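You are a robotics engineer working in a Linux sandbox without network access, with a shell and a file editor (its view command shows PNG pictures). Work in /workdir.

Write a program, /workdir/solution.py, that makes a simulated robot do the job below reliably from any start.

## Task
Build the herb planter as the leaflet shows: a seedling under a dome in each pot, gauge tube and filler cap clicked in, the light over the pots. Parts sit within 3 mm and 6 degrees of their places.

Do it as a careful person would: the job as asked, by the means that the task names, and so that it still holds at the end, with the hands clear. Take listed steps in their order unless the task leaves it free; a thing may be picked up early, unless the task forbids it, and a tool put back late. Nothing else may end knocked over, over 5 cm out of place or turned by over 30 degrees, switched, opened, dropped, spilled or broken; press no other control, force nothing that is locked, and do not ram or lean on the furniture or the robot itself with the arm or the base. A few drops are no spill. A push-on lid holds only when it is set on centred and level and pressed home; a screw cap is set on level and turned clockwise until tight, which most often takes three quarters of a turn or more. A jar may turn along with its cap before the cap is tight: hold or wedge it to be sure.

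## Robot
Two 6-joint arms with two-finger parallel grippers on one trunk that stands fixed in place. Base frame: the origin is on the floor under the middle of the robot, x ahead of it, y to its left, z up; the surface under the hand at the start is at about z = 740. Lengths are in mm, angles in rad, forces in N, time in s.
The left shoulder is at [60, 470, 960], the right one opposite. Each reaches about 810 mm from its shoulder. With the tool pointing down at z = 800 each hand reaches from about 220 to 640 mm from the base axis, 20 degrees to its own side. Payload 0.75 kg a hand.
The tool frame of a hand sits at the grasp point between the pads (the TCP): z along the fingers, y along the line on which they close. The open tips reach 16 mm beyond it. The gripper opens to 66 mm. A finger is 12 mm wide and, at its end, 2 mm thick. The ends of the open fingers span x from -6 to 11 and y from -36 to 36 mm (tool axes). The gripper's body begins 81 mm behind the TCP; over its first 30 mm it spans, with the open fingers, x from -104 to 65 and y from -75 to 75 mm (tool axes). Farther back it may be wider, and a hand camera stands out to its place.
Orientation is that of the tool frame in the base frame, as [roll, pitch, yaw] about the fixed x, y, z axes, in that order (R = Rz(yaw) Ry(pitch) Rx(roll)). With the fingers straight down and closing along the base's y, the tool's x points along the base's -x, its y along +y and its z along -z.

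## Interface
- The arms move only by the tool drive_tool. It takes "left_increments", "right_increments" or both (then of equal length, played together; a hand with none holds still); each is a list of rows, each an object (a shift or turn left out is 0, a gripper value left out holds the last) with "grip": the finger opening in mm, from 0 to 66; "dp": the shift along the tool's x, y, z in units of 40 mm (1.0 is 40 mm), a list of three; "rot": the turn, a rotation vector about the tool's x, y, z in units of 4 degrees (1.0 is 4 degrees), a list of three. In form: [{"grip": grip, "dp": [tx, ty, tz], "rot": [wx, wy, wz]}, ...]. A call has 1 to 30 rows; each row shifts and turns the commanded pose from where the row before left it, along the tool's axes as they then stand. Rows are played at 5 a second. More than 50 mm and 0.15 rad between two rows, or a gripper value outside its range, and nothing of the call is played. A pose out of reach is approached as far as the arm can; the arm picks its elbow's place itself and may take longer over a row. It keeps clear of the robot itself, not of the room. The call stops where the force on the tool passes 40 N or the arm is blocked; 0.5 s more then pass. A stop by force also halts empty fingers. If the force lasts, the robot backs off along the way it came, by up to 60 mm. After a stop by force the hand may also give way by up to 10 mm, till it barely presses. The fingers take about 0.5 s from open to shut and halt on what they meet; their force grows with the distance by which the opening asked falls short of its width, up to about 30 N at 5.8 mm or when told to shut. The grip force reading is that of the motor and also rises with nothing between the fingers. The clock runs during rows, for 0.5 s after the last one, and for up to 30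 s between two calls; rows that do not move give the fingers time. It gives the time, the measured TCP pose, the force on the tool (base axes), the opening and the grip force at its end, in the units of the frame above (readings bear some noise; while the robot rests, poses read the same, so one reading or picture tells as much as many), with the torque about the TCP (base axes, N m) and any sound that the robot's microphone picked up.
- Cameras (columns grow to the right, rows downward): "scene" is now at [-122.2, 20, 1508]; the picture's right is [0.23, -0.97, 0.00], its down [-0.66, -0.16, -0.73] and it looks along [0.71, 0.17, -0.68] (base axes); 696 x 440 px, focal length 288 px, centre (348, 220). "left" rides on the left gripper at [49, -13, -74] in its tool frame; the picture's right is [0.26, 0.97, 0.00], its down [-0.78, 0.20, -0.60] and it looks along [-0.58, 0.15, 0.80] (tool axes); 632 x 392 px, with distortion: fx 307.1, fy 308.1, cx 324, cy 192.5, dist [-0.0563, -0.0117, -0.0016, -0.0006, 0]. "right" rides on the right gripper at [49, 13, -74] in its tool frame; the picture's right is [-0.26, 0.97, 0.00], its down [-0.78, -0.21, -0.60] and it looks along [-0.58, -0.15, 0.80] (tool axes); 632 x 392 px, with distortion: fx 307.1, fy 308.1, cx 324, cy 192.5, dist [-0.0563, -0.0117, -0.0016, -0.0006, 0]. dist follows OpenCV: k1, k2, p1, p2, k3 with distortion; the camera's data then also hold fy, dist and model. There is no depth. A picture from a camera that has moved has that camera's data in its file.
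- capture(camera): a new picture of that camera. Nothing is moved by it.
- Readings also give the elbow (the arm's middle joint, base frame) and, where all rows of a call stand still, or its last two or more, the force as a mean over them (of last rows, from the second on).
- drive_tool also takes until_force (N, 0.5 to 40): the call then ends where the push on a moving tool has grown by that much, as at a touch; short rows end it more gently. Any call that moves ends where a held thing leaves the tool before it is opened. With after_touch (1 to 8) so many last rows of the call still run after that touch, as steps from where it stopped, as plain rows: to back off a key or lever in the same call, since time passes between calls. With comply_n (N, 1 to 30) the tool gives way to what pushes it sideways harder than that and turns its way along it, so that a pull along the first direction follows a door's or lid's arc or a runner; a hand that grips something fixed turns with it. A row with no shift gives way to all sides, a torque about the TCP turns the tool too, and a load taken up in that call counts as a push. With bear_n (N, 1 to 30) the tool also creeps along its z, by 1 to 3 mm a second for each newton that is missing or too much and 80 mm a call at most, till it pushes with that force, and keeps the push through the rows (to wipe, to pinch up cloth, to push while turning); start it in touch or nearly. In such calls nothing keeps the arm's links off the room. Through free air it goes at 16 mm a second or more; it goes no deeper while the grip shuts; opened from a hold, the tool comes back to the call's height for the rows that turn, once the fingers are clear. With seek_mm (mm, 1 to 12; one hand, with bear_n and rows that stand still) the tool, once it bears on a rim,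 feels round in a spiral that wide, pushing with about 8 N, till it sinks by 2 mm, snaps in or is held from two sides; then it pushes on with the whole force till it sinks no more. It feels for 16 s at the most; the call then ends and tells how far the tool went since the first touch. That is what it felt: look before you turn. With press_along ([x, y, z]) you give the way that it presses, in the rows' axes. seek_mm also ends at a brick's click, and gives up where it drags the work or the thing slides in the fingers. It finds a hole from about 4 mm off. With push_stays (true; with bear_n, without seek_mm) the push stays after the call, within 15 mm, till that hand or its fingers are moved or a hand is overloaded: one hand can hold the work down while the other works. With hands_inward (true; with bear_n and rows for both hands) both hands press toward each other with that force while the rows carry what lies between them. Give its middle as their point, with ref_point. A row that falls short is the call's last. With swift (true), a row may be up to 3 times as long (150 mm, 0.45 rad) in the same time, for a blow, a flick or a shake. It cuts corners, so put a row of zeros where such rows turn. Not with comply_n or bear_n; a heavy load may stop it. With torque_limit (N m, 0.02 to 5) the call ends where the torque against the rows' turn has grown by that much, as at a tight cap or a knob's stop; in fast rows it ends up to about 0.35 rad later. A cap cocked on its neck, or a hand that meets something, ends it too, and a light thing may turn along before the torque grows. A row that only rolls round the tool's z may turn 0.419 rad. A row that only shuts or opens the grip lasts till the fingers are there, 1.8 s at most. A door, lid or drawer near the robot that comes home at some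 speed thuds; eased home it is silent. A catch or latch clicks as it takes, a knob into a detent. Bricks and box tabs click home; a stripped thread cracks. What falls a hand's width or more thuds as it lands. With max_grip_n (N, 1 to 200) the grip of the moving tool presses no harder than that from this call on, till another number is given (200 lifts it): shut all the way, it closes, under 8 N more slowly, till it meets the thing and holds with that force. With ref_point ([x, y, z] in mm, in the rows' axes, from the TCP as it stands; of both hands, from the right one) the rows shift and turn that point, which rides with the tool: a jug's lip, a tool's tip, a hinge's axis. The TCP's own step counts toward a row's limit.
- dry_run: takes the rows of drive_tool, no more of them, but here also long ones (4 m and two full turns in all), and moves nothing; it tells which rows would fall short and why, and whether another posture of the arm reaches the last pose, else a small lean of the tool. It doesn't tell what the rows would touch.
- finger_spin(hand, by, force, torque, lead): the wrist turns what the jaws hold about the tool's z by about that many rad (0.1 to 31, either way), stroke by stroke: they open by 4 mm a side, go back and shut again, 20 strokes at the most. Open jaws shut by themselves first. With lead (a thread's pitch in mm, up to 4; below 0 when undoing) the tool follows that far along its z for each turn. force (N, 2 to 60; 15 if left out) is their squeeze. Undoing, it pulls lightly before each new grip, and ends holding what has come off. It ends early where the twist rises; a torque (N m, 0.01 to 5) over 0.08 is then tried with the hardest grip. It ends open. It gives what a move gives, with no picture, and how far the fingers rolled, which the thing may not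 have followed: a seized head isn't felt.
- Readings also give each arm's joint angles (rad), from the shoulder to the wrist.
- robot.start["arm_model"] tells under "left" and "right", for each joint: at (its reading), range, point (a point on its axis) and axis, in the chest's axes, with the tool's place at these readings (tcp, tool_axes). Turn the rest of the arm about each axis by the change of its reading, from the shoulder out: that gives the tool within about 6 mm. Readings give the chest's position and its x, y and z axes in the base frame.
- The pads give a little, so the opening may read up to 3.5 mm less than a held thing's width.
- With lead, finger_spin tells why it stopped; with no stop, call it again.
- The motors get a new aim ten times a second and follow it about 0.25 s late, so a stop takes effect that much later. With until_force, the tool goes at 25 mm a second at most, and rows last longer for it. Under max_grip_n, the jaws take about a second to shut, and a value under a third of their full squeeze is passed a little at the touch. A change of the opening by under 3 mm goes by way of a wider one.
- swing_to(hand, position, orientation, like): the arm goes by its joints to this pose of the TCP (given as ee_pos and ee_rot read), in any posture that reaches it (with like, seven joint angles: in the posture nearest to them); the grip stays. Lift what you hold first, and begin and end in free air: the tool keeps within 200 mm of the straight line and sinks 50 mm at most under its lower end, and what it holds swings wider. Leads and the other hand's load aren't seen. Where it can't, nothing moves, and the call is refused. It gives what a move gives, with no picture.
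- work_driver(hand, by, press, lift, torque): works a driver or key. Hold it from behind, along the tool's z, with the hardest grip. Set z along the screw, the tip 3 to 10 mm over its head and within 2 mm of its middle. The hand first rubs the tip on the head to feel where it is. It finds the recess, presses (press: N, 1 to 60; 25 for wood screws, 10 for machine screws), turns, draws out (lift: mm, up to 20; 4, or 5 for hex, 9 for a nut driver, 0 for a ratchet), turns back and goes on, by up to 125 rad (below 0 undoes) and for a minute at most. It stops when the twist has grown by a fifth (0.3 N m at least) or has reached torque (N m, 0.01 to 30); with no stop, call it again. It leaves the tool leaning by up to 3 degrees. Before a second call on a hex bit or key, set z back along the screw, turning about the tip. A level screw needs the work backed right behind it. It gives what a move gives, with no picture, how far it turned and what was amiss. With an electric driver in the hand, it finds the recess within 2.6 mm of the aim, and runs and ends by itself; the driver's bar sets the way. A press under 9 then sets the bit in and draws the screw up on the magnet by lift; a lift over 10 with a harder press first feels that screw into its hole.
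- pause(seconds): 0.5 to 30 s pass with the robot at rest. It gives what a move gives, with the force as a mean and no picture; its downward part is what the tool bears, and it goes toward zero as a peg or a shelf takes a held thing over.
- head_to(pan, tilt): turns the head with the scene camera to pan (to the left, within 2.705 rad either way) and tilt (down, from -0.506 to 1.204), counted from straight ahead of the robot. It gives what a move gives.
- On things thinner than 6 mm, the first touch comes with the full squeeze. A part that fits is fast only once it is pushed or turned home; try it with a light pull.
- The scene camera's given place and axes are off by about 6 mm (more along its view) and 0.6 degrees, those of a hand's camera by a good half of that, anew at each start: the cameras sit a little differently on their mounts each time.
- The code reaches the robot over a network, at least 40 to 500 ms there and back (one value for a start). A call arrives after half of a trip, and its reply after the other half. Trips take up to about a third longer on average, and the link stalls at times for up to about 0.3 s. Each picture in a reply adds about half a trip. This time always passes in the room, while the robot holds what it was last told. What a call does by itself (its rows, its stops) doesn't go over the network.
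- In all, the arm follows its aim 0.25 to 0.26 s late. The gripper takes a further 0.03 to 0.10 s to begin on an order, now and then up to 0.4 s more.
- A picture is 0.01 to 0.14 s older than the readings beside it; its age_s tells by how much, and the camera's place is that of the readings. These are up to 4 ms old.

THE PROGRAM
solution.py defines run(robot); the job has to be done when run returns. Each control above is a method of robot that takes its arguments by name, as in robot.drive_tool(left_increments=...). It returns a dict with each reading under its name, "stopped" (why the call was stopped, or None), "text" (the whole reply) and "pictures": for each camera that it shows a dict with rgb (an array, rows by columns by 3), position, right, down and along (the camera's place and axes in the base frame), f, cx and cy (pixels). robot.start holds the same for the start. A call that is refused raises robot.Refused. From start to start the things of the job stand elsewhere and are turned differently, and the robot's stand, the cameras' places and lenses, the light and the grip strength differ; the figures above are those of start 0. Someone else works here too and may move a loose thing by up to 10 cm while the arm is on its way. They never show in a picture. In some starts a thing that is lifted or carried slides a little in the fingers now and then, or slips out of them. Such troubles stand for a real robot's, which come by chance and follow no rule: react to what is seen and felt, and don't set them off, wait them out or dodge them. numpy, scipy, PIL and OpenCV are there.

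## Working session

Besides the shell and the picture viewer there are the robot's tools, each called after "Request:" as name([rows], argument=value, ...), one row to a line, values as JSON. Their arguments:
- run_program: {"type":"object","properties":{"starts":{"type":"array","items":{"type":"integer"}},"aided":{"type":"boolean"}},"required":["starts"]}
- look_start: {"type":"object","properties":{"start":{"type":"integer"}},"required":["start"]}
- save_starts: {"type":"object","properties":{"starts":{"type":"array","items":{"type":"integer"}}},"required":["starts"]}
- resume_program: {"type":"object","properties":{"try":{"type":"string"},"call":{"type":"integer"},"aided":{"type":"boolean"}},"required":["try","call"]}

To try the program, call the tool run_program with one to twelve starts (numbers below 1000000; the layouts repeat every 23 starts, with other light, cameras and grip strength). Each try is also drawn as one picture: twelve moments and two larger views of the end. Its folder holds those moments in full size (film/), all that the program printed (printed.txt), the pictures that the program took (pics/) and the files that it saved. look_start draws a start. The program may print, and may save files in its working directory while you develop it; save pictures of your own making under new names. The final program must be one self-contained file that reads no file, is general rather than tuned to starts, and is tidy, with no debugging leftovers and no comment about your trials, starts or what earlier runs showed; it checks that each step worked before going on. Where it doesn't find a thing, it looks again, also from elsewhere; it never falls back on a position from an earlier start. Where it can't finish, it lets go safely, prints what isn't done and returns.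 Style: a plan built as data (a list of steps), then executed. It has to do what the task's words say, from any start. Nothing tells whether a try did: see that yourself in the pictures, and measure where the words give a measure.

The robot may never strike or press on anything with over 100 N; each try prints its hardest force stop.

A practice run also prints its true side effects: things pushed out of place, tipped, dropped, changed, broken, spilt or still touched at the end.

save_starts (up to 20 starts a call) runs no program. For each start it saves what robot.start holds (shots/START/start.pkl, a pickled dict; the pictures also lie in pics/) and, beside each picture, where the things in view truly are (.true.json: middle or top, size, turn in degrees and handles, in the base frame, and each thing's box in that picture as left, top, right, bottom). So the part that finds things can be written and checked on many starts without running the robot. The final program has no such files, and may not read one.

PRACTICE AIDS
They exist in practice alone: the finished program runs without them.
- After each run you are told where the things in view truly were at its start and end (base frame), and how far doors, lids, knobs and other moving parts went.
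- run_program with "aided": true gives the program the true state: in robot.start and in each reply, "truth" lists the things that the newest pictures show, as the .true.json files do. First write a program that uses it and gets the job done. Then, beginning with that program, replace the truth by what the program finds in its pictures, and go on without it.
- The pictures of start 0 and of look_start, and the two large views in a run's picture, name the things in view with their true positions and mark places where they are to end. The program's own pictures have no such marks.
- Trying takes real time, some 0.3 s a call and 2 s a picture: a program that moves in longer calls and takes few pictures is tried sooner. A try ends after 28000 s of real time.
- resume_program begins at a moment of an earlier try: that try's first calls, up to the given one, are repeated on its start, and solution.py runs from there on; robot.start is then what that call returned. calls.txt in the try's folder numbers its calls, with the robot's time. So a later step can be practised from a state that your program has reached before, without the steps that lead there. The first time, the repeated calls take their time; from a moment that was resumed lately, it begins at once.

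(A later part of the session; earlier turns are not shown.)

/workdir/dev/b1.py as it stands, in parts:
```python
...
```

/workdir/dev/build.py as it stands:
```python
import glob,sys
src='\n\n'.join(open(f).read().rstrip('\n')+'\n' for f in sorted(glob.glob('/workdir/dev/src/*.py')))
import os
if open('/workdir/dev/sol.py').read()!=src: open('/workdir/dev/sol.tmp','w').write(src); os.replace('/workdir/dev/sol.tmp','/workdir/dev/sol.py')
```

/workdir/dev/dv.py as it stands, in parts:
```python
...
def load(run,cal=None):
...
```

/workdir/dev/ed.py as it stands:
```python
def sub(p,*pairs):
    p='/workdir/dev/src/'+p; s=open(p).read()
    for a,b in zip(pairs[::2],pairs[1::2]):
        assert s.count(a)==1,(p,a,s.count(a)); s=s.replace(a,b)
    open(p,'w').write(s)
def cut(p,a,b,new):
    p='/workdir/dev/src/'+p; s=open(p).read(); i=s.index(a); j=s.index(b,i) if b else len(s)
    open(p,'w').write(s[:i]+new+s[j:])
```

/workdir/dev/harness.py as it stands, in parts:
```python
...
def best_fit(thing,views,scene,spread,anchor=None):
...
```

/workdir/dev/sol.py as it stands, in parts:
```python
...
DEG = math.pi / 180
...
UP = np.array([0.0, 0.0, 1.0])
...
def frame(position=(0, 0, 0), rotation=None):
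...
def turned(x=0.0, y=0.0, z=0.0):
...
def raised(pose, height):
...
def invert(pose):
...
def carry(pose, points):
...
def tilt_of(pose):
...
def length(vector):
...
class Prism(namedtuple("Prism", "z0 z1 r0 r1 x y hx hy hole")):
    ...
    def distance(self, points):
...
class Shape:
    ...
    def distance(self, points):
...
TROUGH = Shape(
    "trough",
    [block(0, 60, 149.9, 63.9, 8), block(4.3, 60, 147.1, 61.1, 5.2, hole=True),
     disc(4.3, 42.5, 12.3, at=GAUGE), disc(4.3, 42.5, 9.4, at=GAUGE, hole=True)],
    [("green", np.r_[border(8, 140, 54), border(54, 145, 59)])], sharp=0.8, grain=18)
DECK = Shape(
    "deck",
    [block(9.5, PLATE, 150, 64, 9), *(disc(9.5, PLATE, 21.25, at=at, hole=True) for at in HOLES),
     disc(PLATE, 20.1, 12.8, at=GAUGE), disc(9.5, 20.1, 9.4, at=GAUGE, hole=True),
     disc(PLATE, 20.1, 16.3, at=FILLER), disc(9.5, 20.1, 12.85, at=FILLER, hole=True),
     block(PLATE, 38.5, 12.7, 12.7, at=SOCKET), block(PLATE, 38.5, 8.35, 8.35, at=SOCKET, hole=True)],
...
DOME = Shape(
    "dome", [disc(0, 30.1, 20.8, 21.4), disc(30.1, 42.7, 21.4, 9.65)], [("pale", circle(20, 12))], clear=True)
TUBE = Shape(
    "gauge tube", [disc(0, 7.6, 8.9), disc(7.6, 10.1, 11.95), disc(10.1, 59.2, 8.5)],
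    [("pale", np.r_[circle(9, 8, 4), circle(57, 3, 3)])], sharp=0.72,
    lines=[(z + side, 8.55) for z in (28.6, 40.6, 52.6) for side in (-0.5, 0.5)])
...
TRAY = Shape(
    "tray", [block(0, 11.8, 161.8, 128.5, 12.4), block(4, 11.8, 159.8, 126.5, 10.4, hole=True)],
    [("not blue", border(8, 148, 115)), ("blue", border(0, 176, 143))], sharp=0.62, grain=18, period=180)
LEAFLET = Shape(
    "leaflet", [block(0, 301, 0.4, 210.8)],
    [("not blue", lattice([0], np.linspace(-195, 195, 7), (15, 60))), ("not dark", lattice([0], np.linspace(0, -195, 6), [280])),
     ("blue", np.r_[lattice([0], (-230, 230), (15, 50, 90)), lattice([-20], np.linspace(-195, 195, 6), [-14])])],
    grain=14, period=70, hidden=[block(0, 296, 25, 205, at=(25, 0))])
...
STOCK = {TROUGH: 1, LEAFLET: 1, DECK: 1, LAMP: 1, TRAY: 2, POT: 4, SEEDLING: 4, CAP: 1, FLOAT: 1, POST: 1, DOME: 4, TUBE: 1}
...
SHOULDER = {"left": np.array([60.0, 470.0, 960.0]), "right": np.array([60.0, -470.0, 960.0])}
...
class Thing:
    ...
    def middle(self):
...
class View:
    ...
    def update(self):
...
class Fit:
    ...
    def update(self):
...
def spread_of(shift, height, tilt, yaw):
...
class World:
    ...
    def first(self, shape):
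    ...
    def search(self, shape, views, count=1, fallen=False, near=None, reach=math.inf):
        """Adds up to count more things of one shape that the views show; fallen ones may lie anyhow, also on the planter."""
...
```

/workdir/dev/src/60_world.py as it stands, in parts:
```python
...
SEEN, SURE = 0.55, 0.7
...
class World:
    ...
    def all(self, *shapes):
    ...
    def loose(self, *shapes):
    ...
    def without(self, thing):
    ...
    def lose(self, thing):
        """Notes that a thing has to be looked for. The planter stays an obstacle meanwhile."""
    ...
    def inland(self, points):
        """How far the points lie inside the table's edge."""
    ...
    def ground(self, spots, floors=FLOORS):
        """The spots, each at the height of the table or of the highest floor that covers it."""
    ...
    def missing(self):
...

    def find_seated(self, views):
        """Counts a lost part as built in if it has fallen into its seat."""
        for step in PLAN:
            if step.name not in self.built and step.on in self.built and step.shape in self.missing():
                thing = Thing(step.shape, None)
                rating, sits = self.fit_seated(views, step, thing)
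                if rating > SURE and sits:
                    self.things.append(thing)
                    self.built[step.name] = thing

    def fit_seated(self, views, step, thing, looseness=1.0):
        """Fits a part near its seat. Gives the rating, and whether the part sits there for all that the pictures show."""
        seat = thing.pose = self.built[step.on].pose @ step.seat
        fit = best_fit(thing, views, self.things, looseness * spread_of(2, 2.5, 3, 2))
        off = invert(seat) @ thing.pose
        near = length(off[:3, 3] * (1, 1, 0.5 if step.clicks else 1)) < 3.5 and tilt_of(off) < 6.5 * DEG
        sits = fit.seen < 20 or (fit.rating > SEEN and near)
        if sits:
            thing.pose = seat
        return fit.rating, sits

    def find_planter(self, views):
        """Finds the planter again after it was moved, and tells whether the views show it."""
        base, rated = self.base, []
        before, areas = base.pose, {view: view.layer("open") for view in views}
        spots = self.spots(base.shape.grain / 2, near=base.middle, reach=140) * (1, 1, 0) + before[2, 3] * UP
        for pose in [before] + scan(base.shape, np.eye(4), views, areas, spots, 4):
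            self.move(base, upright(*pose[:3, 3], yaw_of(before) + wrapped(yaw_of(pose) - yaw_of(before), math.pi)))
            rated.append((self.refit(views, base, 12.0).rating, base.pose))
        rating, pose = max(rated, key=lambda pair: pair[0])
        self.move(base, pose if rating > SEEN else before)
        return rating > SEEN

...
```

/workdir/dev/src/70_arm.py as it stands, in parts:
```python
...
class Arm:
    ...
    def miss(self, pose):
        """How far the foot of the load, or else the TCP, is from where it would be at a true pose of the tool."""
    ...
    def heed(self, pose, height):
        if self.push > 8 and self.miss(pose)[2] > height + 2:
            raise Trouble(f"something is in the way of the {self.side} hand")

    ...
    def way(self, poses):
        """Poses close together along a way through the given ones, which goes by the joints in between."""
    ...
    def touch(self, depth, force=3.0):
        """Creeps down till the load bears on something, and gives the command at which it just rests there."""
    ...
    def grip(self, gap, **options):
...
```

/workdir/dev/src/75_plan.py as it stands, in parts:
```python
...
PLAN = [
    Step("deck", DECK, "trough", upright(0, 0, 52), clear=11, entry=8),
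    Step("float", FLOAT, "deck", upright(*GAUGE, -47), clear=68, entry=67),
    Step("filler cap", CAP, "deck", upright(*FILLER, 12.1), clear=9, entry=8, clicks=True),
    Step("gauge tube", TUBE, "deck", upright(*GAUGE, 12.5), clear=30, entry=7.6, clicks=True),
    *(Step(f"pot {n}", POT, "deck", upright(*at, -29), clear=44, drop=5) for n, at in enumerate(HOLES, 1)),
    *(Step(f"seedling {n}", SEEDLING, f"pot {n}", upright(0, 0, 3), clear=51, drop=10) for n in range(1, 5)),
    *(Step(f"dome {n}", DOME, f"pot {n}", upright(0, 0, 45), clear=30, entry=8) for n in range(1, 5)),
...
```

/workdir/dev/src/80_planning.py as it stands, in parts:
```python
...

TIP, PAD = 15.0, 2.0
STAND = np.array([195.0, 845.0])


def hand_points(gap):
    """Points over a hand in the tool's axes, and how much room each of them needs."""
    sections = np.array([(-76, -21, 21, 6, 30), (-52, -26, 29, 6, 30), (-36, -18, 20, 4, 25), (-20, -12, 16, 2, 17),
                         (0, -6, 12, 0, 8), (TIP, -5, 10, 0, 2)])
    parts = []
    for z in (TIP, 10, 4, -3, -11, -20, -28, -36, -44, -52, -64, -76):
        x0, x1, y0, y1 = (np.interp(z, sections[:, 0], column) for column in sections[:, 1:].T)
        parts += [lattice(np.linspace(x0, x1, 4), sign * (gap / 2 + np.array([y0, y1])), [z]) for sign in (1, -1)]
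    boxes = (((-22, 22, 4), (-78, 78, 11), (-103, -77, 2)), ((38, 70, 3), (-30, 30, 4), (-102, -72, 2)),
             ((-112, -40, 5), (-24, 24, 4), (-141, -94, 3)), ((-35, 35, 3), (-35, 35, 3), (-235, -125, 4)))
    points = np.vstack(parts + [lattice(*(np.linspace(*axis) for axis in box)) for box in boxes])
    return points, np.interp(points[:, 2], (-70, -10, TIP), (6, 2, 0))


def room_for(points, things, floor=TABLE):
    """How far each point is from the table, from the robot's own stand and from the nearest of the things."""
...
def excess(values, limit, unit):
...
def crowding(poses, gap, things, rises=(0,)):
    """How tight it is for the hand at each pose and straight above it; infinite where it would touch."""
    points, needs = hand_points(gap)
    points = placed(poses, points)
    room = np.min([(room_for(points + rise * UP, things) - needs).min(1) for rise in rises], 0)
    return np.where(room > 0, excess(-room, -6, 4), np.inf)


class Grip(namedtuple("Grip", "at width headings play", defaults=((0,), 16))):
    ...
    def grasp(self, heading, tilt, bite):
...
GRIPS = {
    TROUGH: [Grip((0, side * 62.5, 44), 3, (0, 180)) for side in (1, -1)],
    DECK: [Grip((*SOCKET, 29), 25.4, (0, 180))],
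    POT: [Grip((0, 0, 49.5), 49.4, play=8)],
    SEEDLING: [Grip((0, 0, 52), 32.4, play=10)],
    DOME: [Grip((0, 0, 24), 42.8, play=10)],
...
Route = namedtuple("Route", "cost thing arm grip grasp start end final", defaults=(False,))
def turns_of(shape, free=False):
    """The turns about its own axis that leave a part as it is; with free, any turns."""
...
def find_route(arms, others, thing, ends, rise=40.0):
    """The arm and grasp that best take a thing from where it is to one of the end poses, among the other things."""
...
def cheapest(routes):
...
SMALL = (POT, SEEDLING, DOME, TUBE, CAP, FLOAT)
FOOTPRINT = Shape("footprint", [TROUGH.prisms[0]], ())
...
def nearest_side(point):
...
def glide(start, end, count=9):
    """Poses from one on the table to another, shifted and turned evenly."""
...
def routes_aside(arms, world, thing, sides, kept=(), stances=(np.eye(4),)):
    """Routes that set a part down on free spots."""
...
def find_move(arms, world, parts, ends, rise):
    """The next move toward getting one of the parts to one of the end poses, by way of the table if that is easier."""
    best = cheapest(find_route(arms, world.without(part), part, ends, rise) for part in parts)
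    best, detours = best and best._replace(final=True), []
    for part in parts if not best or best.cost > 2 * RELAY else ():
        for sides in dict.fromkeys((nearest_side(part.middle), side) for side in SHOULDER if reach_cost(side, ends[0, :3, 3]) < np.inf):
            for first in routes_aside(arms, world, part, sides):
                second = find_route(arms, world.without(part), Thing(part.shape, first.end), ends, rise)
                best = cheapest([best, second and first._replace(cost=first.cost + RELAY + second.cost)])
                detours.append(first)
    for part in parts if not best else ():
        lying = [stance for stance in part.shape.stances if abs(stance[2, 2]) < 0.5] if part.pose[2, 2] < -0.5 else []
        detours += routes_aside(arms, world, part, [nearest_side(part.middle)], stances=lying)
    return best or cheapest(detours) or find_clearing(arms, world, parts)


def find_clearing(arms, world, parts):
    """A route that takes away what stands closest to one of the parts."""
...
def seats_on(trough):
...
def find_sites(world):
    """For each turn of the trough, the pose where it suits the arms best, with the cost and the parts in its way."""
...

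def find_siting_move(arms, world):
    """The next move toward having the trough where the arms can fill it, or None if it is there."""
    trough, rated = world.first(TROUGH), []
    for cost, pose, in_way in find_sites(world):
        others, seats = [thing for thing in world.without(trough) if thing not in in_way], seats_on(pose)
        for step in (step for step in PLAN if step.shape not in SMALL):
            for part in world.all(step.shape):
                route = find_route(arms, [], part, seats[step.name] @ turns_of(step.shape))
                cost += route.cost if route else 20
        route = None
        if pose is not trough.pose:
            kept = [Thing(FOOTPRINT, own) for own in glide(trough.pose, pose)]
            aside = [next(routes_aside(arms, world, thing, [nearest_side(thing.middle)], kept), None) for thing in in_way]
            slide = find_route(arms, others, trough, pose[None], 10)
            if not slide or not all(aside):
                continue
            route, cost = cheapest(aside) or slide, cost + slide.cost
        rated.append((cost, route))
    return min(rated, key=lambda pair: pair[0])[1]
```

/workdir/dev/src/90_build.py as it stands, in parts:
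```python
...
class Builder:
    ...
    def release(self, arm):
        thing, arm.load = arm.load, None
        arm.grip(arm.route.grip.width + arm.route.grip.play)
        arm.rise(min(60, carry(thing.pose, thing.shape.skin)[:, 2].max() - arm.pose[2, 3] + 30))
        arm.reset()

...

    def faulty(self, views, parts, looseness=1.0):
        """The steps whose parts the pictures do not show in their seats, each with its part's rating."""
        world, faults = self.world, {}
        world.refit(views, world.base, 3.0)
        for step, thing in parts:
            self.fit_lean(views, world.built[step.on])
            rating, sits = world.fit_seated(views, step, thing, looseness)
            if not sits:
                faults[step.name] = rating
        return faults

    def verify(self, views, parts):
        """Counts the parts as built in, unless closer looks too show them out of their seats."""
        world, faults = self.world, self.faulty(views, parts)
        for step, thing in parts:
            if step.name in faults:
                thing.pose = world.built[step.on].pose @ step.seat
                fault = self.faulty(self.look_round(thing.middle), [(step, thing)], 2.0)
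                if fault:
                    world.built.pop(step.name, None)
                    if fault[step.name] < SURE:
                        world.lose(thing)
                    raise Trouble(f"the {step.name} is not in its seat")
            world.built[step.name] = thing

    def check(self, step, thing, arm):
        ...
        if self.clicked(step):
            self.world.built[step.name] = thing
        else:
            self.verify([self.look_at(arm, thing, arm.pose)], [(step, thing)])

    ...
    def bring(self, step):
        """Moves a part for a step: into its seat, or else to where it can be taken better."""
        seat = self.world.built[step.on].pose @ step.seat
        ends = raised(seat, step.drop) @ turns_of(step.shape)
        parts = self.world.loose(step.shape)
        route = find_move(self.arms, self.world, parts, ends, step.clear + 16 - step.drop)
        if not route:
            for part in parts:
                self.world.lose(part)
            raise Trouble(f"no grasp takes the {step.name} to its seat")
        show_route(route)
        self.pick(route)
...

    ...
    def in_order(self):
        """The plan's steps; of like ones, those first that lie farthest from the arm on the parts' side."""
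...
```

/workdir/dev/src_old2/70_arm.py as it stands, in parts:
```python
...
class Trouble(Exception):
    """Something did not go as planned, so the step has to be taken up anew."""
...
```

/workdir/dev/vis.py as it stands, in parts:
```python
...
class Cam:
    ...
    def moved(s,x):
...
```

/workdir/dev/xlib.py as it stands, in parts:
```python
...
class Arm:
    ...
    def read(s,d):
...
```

```bash
cd /workdir/dev; cp -r src src_old7; python - <<'E'
from ed import *
sub('75_plan.py','clear=51, drop=10','clear=51, drop=16')
sub('70_arm.py','self.miss(pose)[2] > height + 2:','self.miss(pose)[2] > height + 4:')
sub('80_planning.py','TIP, PAD = 15.0, 2.0\n','TIP, PAD = 15.0, 2.0\nTIGHT = 20.0\n',
 '(-70, -10, TIP), (6, 2, 0))','(-70, -10, TIP), (8, 2, 0))',
 '''infinite where it would touch."""''','''infinite where it would strike."""''',
 '''    room = np.min([(room_for(points + rise * UP, things) - needs).min(1) for rise in rises], 0)
    return np.where(room > 0, excess(-room, -6, 4), np.inf)''',
 '''    room = np.min([room_for(points + rise * UP, things) for rise in rises], 0)
    spare = (room - needs).min(1)
    return np.where(room.min(1) > -2, excess(-spare, -6, 4) + TIGHT * (spare < 0), np.inf)''',
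 '''    return best or cheapest(detours) or find_clearing(arms, world, parts)''',
 '''    best = best or cheapest(detours)
    return best if best and best.cost < TIGHT else find_clearing(arms, world, parts) or best''')
cut('60_world.py','    def find_seated','    def find_planter','''    def find_seated(self, views):
        """Takes up a lost part that lies in its seat, as built in if it sits right there."""
        for step in PLAN:
            if step.name not in self.built and step.on in self.built and step.shape in self.missing():
                thing = Thing(step.shape, None)
                rating, sits = self.fit_seated(views, step, thing)
                if rating > SURE and all(length(other.middle - thing.middle) > 15 for other in self.all(step.shape)):
                    self.things.append(thing)
                    self.built.update({step.name: thing} if sits else {})

    def fit_seated(self, views, step, thing):
        """Fits a part near its seat. Gives the rating, and whether the part sits there for all that the pictures show."""
        seat, fits = self.built[step.on].pose @ step.seat, []
        for spread in (spread_of(2, 2.5, 3, 2), spread_of(4, 6, 9, 4)):
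            thing.pose = seat
            fits.append(best_fit(thing, views, self.things, spread))
        fit = fits[1] if fits[1].rating > fits[0].rating + 0.08 else fits[0]
        fit.update()
        off = invert(seat) @ thing.pose
        near = length(off[:3, 3] * (1, 1, 0.5 if step.clicks else 0.8)) < 3.5 and tilt_of(off) < 6.5 * DEG
        sits = fits[0].seen < 20 or (fit.rating > SEEN and near)
        if sits:
            thing.pose = seat
        return fit.rating, sits

''')
sub('90_build.py','''        thing, arm.load = arm.load, None
        arm.grip(arm.route.grip.width + arm.route.grip.play)
''','''        """Lets go and rises. Fingers that meet a rim as they open close again a little, so as not to catch in it."""
        thing, grip, arm.load = arm.load, arm.route.grip, None
        arm.grip(grip.width + grip.play)
        if arm.gap < grip.width + grip.play - 2:
            arm.grip(grip.width + 2.5)
''',
 'def faulty(self, views, parts, looseness=1.0):','def faulty(self, views, parts):',
 'world.fit_seated(views, step, thing, looseness)','world.fit_seated(views, step, thing)',
 '[(step, thing)], 2.0)','[(step, thing)])',
 '''        """Moves a part for a step: into its seat, or else to where it can be taken better."""
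        seat = self.world.built[step.on].pose @ step.seat
        ends = raised(seat, step.drop) @ turns_of(step.shape)
        parts = self.world.loose(step.shape)
        route = find_move(self.arms, self.world, parts, ends, step.clear + 16 - step.drop)
''','''        """Moves a part for a step: into its seat, to where it can be taken better, or out of the seat's way."""
        world = self.world
        seat = world.built[step.on].pose @ step.seat
        there = [thing for thing in world.loose(*GRIPS) if thing.distance(carry(seat, step.shape.skin)).min() < 2]
        parts = there[:1] or world.loose(step.shape)
        if there and there[0].shape is not step.shape:
            route = cheapest(routes_aside(self.arms, world, there[0], [nearest_side(there[0].middle)]))
        else:
            route = find_move(self.arms, world, parts, raised(seat, step.drop) @ turns_of(step.shape), step.clear + 16 - step.drop)
''','''                self.world.lose(part)
            raise Trouble(f"no grasp takes the {step.name} to its seat")''','''                world.lose(part)
            raise Trouble(f"no grasp takes the {step.name} to its seat")''')
E
python build.py
cat > psim.py <<'E'
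from harness import *
import re
def surveys():
    out={}
    for d in sorted(glob.glob('/workdir/runs/03[2-9]_*')+glob.glob('/workdir/runs/0[4-9]*_*')):
        if os.path.exists(d+'/cp_survey.pkl'):
            b,_=pickle.load(open(d+'/cp_survey.pkl','rb'))
            if len(b.world.things)==23 or len(b.world.things)==sum(STOCK.values()): out[int(d.split('start')[1])%23]=d
    return out
def shove(w,t,rng):
    for _ in range(50):
        a=rng.uniform(0,2*math.pi); d=rng.uniform(60,100)
        p=w.ground((t.pose[:3,3]+d*np.array([math.cos(a),math.sin(a),0]))[None],(TRAY,))[0]
        pose=frame(p,(turned(z=rng.uniform(-.2,.2))@t.pose)[:3,:3]); pts=carry(pose,t.shape.skin)
        others=[Thing(FOOTPRINT,o.pose) if o.shape is TROUGH else o for o in w.without(t) if o.shape is not TRAY]
        if w.inland(pts).min()>10 and room_for(pts,others,-np.inf).min()>CLEAR and min(length((p-s)[:2]) for s in SHOULDER.values())<REACH and abs(p[2]-t.pose[2,3])<2.5:
            t.pose=pose; return
CLEAR,REACH=15,700
def play(d,seed=None):
    b,_=pickle.load(open(d+'/cp_survey.pkl','rb')); w=b.world; out=[]; rng=np.random.default_rng(seed); moved=set()
    def note(r,tag=''): out.append((r.thing.shape.name.split()[-1]+tag,r.arm.side[0],round(math.acos(-r.grasp[2,2])/DEG),round(r.cost,1)))
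    for k in range(12):
        r=find_siting_move(b.arms,w)
        if not r: break
        note(r,'>'); r.thing.pose=r.end
    for step in b.in_order():
        for k in range(8):
            seat=w.built[step.on].pose@step.seat
            r=find_move(b.arms,w,w.loose(step.shape),raised(seat,step.drop)@turns_of(step.shape),step.clear+16-step.drop)
            if r and seed is not None and r.thing not in moved and rng.random()<0.35:
                moved.add(r.thing); shove(w,r.thing,rng); continue
            if not r: out.append(('NONE '+step.name,'',0,99)); r=Route(99,w.loose(step.shape)[0],None,None,None,None,seat,True); break
            note(r,'' if r.final else '>')
            if r.final: break
            r.thing.pose=r.end
        else: out.append(('LOOP '+step.name,'',0,99)); r=Route(99,w.loose(step.shape)[0],None,None,None,None,seat,True)
        r.thing.pose=seat; w.built[step.name]=r.thing
    return out
if __name__=='__main__':
    S=surveys(); part=int(sys.argv[1]); seeds=[None] if len(sys.argv)<3 else range(int(sys.argv[2]),int(sys.argv[3]))
    for k in sorted(S)[part::2]:
        for seed in seeds:
            t=time.process_time(); o=play(S[k],seed)
            print(k,seed,'n',len(o),'cpu %.0f'%(time.process_time()-t),' '.join(f'{n}:{s}{t}/{c}' for n,s,t,c in o if c>7 or '>' in n),flush=True)
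E
(python psim.py 0 > /tmp/p0.txt & python psim.py 1 > /tmp/p1.txt; wait); cat /tmp/p0.txt /tmp/p1.txt | sort -n
```

```text
0 None n 21 cpu 34 pot>:r0/0.0 pot>:l0/0.0 trough>:r16/0.7
1 None n 21 cpu 42 pot>:l0/0.0 seedling>:r0/0.0 trough>:l8/0.2 cap:r39/8.4 seedling:r53/11.0 seedling:r56/11.8
2 None n 20 cpu 63 pot>:l8/0.4 trough>:l16/0.6
3 None n 19 cpu 24 trough>:r0/0.4
4 None n 21 cpu 38 pot>:r0/0.0 dome>:r0/0.0 trough>:l8/0.2 dome:r53/10.3
5 None n 19 cpu 37 trough>:l8/0.1 dome:r39/33.1
6 None n 21 cpu 24 pot>:r0/0.0 pot>:r0/0.1 trough>:l16/0.7
7 None n 20 cpu 24 seedling>:r8/0.2 trough>:l8/0.1
8 None n 22 cpu 37 pot>:l0/0.0 dome>:r0/0.0 trough>:l0/0.0 cap>:r24/8.8 dome:l45/7.8
9 None n 22 cpu 64 pot>:r0/0.0 pot>:l0/0.0 seedling>:r8/0.1 trough>:l0/0.0 cap:r45/7.3
10 None n 21 cpu 32 pot>:r0/0.0 dome>:l0/0.0 trough>:r8/0.6
11 None n 21 cpu 53 dome>:r0/0.0 dome>:l0/0.0 trough>:l0/0.0
12 None n 20 cpu 31 pot>:r0/0.0 trough>:l16/0.8
13 None n 22 cpu 40 pot>:l0/0.0 seedling>:r0/0.0 trough>:l0/0.0 cap>:r32/10.4
14 None n 21 cpu 24 seedling>:r0/0.0 seedling>:r16/0.7 trough>:l0/0.0
15 None n 26 cpu 77 seedling>:l0/0.0 dome>:l0/0.0 seedling>:l8/0.4 trough>:l0/0.3 float>:r16/5.7 tube>:r0/5.8 pot:r50/10.5 seedling>:r0/4.5 dome>:r16/7.2
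16 None n 20 cpu 28 dome>:l24/1.7 trough>:l0/0.0
17 None n 20 cpu 40 pot>:l0/0.0 trough>:l0/0.1
18 None n 21 cpu 45 seedling>:r0/0.0 pot>:l0/0.1 trough>:l24/2.2
20 None n 19 cpu 13 trough>:l0/0.0 NONE gauge tube:0/99
21 None n 21 cpu 79 pot>:l0/0.0 pot>:l0/0.0 trough>:l0/0.1
22 None n 21 cpu 36 pot>:r0/0.0 pot>:r0/0.0 trough>:l16/0.6
```

```bash
cd /workdir/dev; python - <<'E'
from psim import *
S=surveys()
print({k:v[-11:] for k,v in S.items()})
b,_=pickle.load(open(S[20]+'/cp_survey.pkl','rb'))
for t in b.world.things: print(t.shape.name,t.middle,round(tilt_of(t.pose)/DEG))
E
cat b2.py | head -40; ls /tmp/*.pkl 2>/dev/null | head
```

```text
{1: '034_start70', 10: '034_start79', 11: '034_start80', 12: '032_start12', 13: '032_start13', 3: '034_start72', 4: '034_start73', 5: '034_start74', 6: '034_start75', 7: '034_start76', 8: '034_start77', 2: '034_start71', 9: '034_start78', 14: '033_start60', 15: '033_start61', 16: '033_start62', 17: '033_start63', 18: '033_start64', 20: '033_start66', 21: '033_start67', 22: '033_start68', 0: '034_start69'}
trough [436.4 110.2 770.7] 0
leaflet [749.9 103.4 853.6] 30
deck [394.6 530.  767.3] 0
lamp [391.9 345.9 757.6] 0
tray [423.1 426.3 745.8] 0
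tray [ 422.5 -174.8  746.3] 0
pot [ 282.3 -215.4  770.6] 0
pot [ 513.9 -103.3  769.9] 0
seedling [ 650.9 -282.6  775.9] 0
seedling [ 607.  -346.9  775.3] 0
seedling [ 509.  -349.2  775.5] 0
filler cap [ 340.8 -272.4  753.5] 0
float [ 500.2 -276.1  788. ] 0
post [556.8 371.2 808.2] 0
dome [ 310.2 -411.   761.6] 0
dome [ 429.6 -393.6  761.1] 0
dome [ 414.  -258.2  765.4] 0
dome [ 368.2 -162.5  765.8] 0
pot [385.  -80.3 770.6] 0
pot [306.5 -80.4 771.2] 0
seedling [ 486.6 -219.1  780.2] 0
gauge tube [751.7 302.6 748.3] 94
from b1 import *
runs=ALL[int(sys.argv[1])::2] if sys.argv[1].isdigit() and len(sys.argv[1])==1 else sys.argv[1:]
for rn in runs:
    W,V=pickle.load(open(f'/tmp/pre/{rn}.pkl','rb')); t=time.process_time()
    fl=open(f'/tmp/pre/{rn}.log','w'); sol.log=lambda *a:print(*a,file=fl)
    try: W.take_stock(V)
    except Trouble as e: print(rn,e)
    print(rn,'%.0fs'%(time.process_time()-t),*judge(W,rn),flush=True); fl.close()
    for v in V: v.forget()
    pickle.dump((W,V),open(f'/tmp/pre/{rn}.post','wb'))
/tmp/cal23.pkl
/tmp/cal24.pkl
/tmp/cal25.pkl
/tmp/cal26.pkl
/tmp/cal27.pkl
/tmp/cal28.pkl
/tmp/cal29.pkl
/tmp/cal30.pkl
/tmp/cal31.pkl
/tmp/cal32.pkl
```

```bash
cd /workdir/dev; python - <<'E'
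from ed import *
cut('80_planning.py','def find_siting_move',None,'''def hemmed_in(arms, world, thing, site):
    """Whether a part would be hard to get at beside a planter finished on the site."""
    seats, footprint = seats_on(site), Thing(FOOTPRINT, site)
    if footprint.distance(thing.middle[None])[0] > 130:
        return False
    planter = [footprint] + [Thing(step.shape, seats[step.name]) for step in PLAN if step.shape in (DECK, TUBE, DOME)]
    route = find_route(arms, planter + world.all(LEAFLET), thing, thing.pose @ turns_of(thing.shape))
    return not route or route.cost > TIGHT


def find_siting_move(arms, world):
    """The next move toward having the trough where the arms can fill it, with room round it; None if it is there."""
    trough, rated = world.first(TROUGH), []

    def aside(thing, site):
        kept = [Thing(FOOTPRINT, pose) for pose in glide(trough.pose, site)]
        routes = routes_aside(arms, world, thing, [nearest_side(thing.middle)], kept)
        return next((route for route in routes if not hemmed_in(arms, world, Thing(thing.shape, route.end), site)), None)

    for cost, site, in_way in find_sites(world):
        others, seats = [thing for thing in world.without(trough) if thing not in in_way], seats_on(site)
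        for step in (step for step in PLAN if step.shape not in SMALL):
            for part in world.all(step.shape):
                route = find_route(arms, [], part, seats[step.name] @ turns_of(step.shape))
                cost += route.cost if route else 20
        if site is trough.pose:
            rated.append((cost, site, [], None))
        elif cost < min((entry[0] for entry in rated), default=np.inf):
            slide = find_route(arms, others, trough, site[None], 10)
            clearing = [aside(thing, site) for thing in in_way] if slide else [None]
            if all(clearing):
                rated.append((cost + slide.cost, site, clearing, slide))
    _, site, clearing, slide = min(rated, key=lambda entry: entry[0])
    hemmed = (aside(thing, site) for thing in world.all(*SMALL) if hemmed_in(arms, world, thing, site))
    return cheapest(clearing) or next(filter(None, hemmed), slide)
''')
E
python build.py; sed -i 's/if len(b.world.things)==23 or len(b.world.things)==sum(STOCK.values()):/if len(b.world.things)==sum(STOCK.values()) and "033_start66" not in d:/' psim.py
(python psim.py 0 > /tmp/p0.txt & python psim.py 1 > /tmp/p1.txt; wait); cat /tmp/p0.txt /tmp/p1.txt | sort -n
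```

```text
0 None n 21 cpu 20 pot>:r0/0.0 pot>:l0/0.0 trough>:r16/0.7
1 None n 21 cpu 37 pot>:l0/0.0 seedling>:r0/0.0 trough>:l8/0.2 cap:r39/8.4 seedling:r53/11.0 seedling:r56/11.8
2 None n 20 cpu 27 pot>:l8/0.4 trough>:l16/0.6
3 None n 19 cpu 14 trough>:r0/0.4
4 None n 21 cpu 25 pot>:r0/0.0 dome>:r0/0.0 trough>:l8/0.2 dome:r53/10.3
5 None n 20 cpu 24 dome>:r24/2.8 trough>:l8/0.1
6 None n 21 cpu 24 pot>:r0/0.0 pot>:r0/0.1 trough>:l16/0.7
7 None n 20 cpu 17 seedling>:r8/0.2 trough>:l8/0.1
8 None n 22 cpu 29 pot>:l0/0.0 dome>:r0/0.0 trough>:l0/0.0 cap>:r24/8.8 dome:l45/7.8
9 None n 22 cpu 41 pot>:r0/0.0 pot>:l0/0.0 seedling>:r8/0.1 trough>:l0/0.0 cap:r45/7.3
10 None n 21 cpu 19 pot>:r0/0.0 dome>:l0/0.0 trough>:r8/0.6
11 None n 21 cpu 22 dome>:r0/0.0 dome>:l0/0.0 trough>:l0/0.0
12 None n 20 cpu 17 pot>:r0/0.0 trough>:l16/0.8
13 None n 22 cpu 30 pot>:l0/0.0 seedling>:r0/0.0 trough>:l0/0.0 cap>:r32/10.4
14 None n 21 cpu 23 seedling>:r0/0.0 seedling>:r16/0.7 trough>:l0/0.0
15 None n 26 cpu 54 seedling>:l0/0.0 dome>:l0/0.0 seedling>:l8/0.4 trough>:l0/0.3 float>:r16/5.7 tube>:r0/5.8 pot:r50/10.5 seedling>:r0/4.5 dome>:r16/7.2
16 None n 20 cpu 25 dome>:l24/1.7 trough>:l0/0.0
17 None n 20 cpu 18 pot>:l0/0.0 trough>:l0/0.1
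18 None n 21 cpu 32 seedling>:r0/0.0 pot>:l0/0.1 trough>:l24/2.2
21 None n 21 cpu 21 pot>:l0/0.0 pot>:l0/0.0 trough>:l0/0.1
22 None n 21 cpu 20 pot>:r0/0.0 pot>:r0/0.0 trough>:l16/0.6
```

```bash
cd /workdir/dev; cat /workdir/solution.py; cat > final.py <<'E'
"""Writes the self-contained program: sol.py without the logging calls."""
import re,sys,ast
out=[l for l in open('/workdir/dev/sol.py').read().split('\n') if not re.match(r'\s*(log|show_route|dump)\(',l)]
src='\n'.join(out); ast.parse(src); assert not re.search(r'(?<![.\w])(log|show_route|dump)\(',src)
open(sys.argv[1],'w').write(src); print(len(out),'lines; longest',max(map(len,out)))
E
python final.py /tmp/final.py; cp /workdir/solution.py stub.py; cp -r src src_old8
```

```text
import sys; sys.path.insert(0,'/workdir/dev')
from harness import *
def run(robot):
    whole(robot)
2118 lines; longest 156
```

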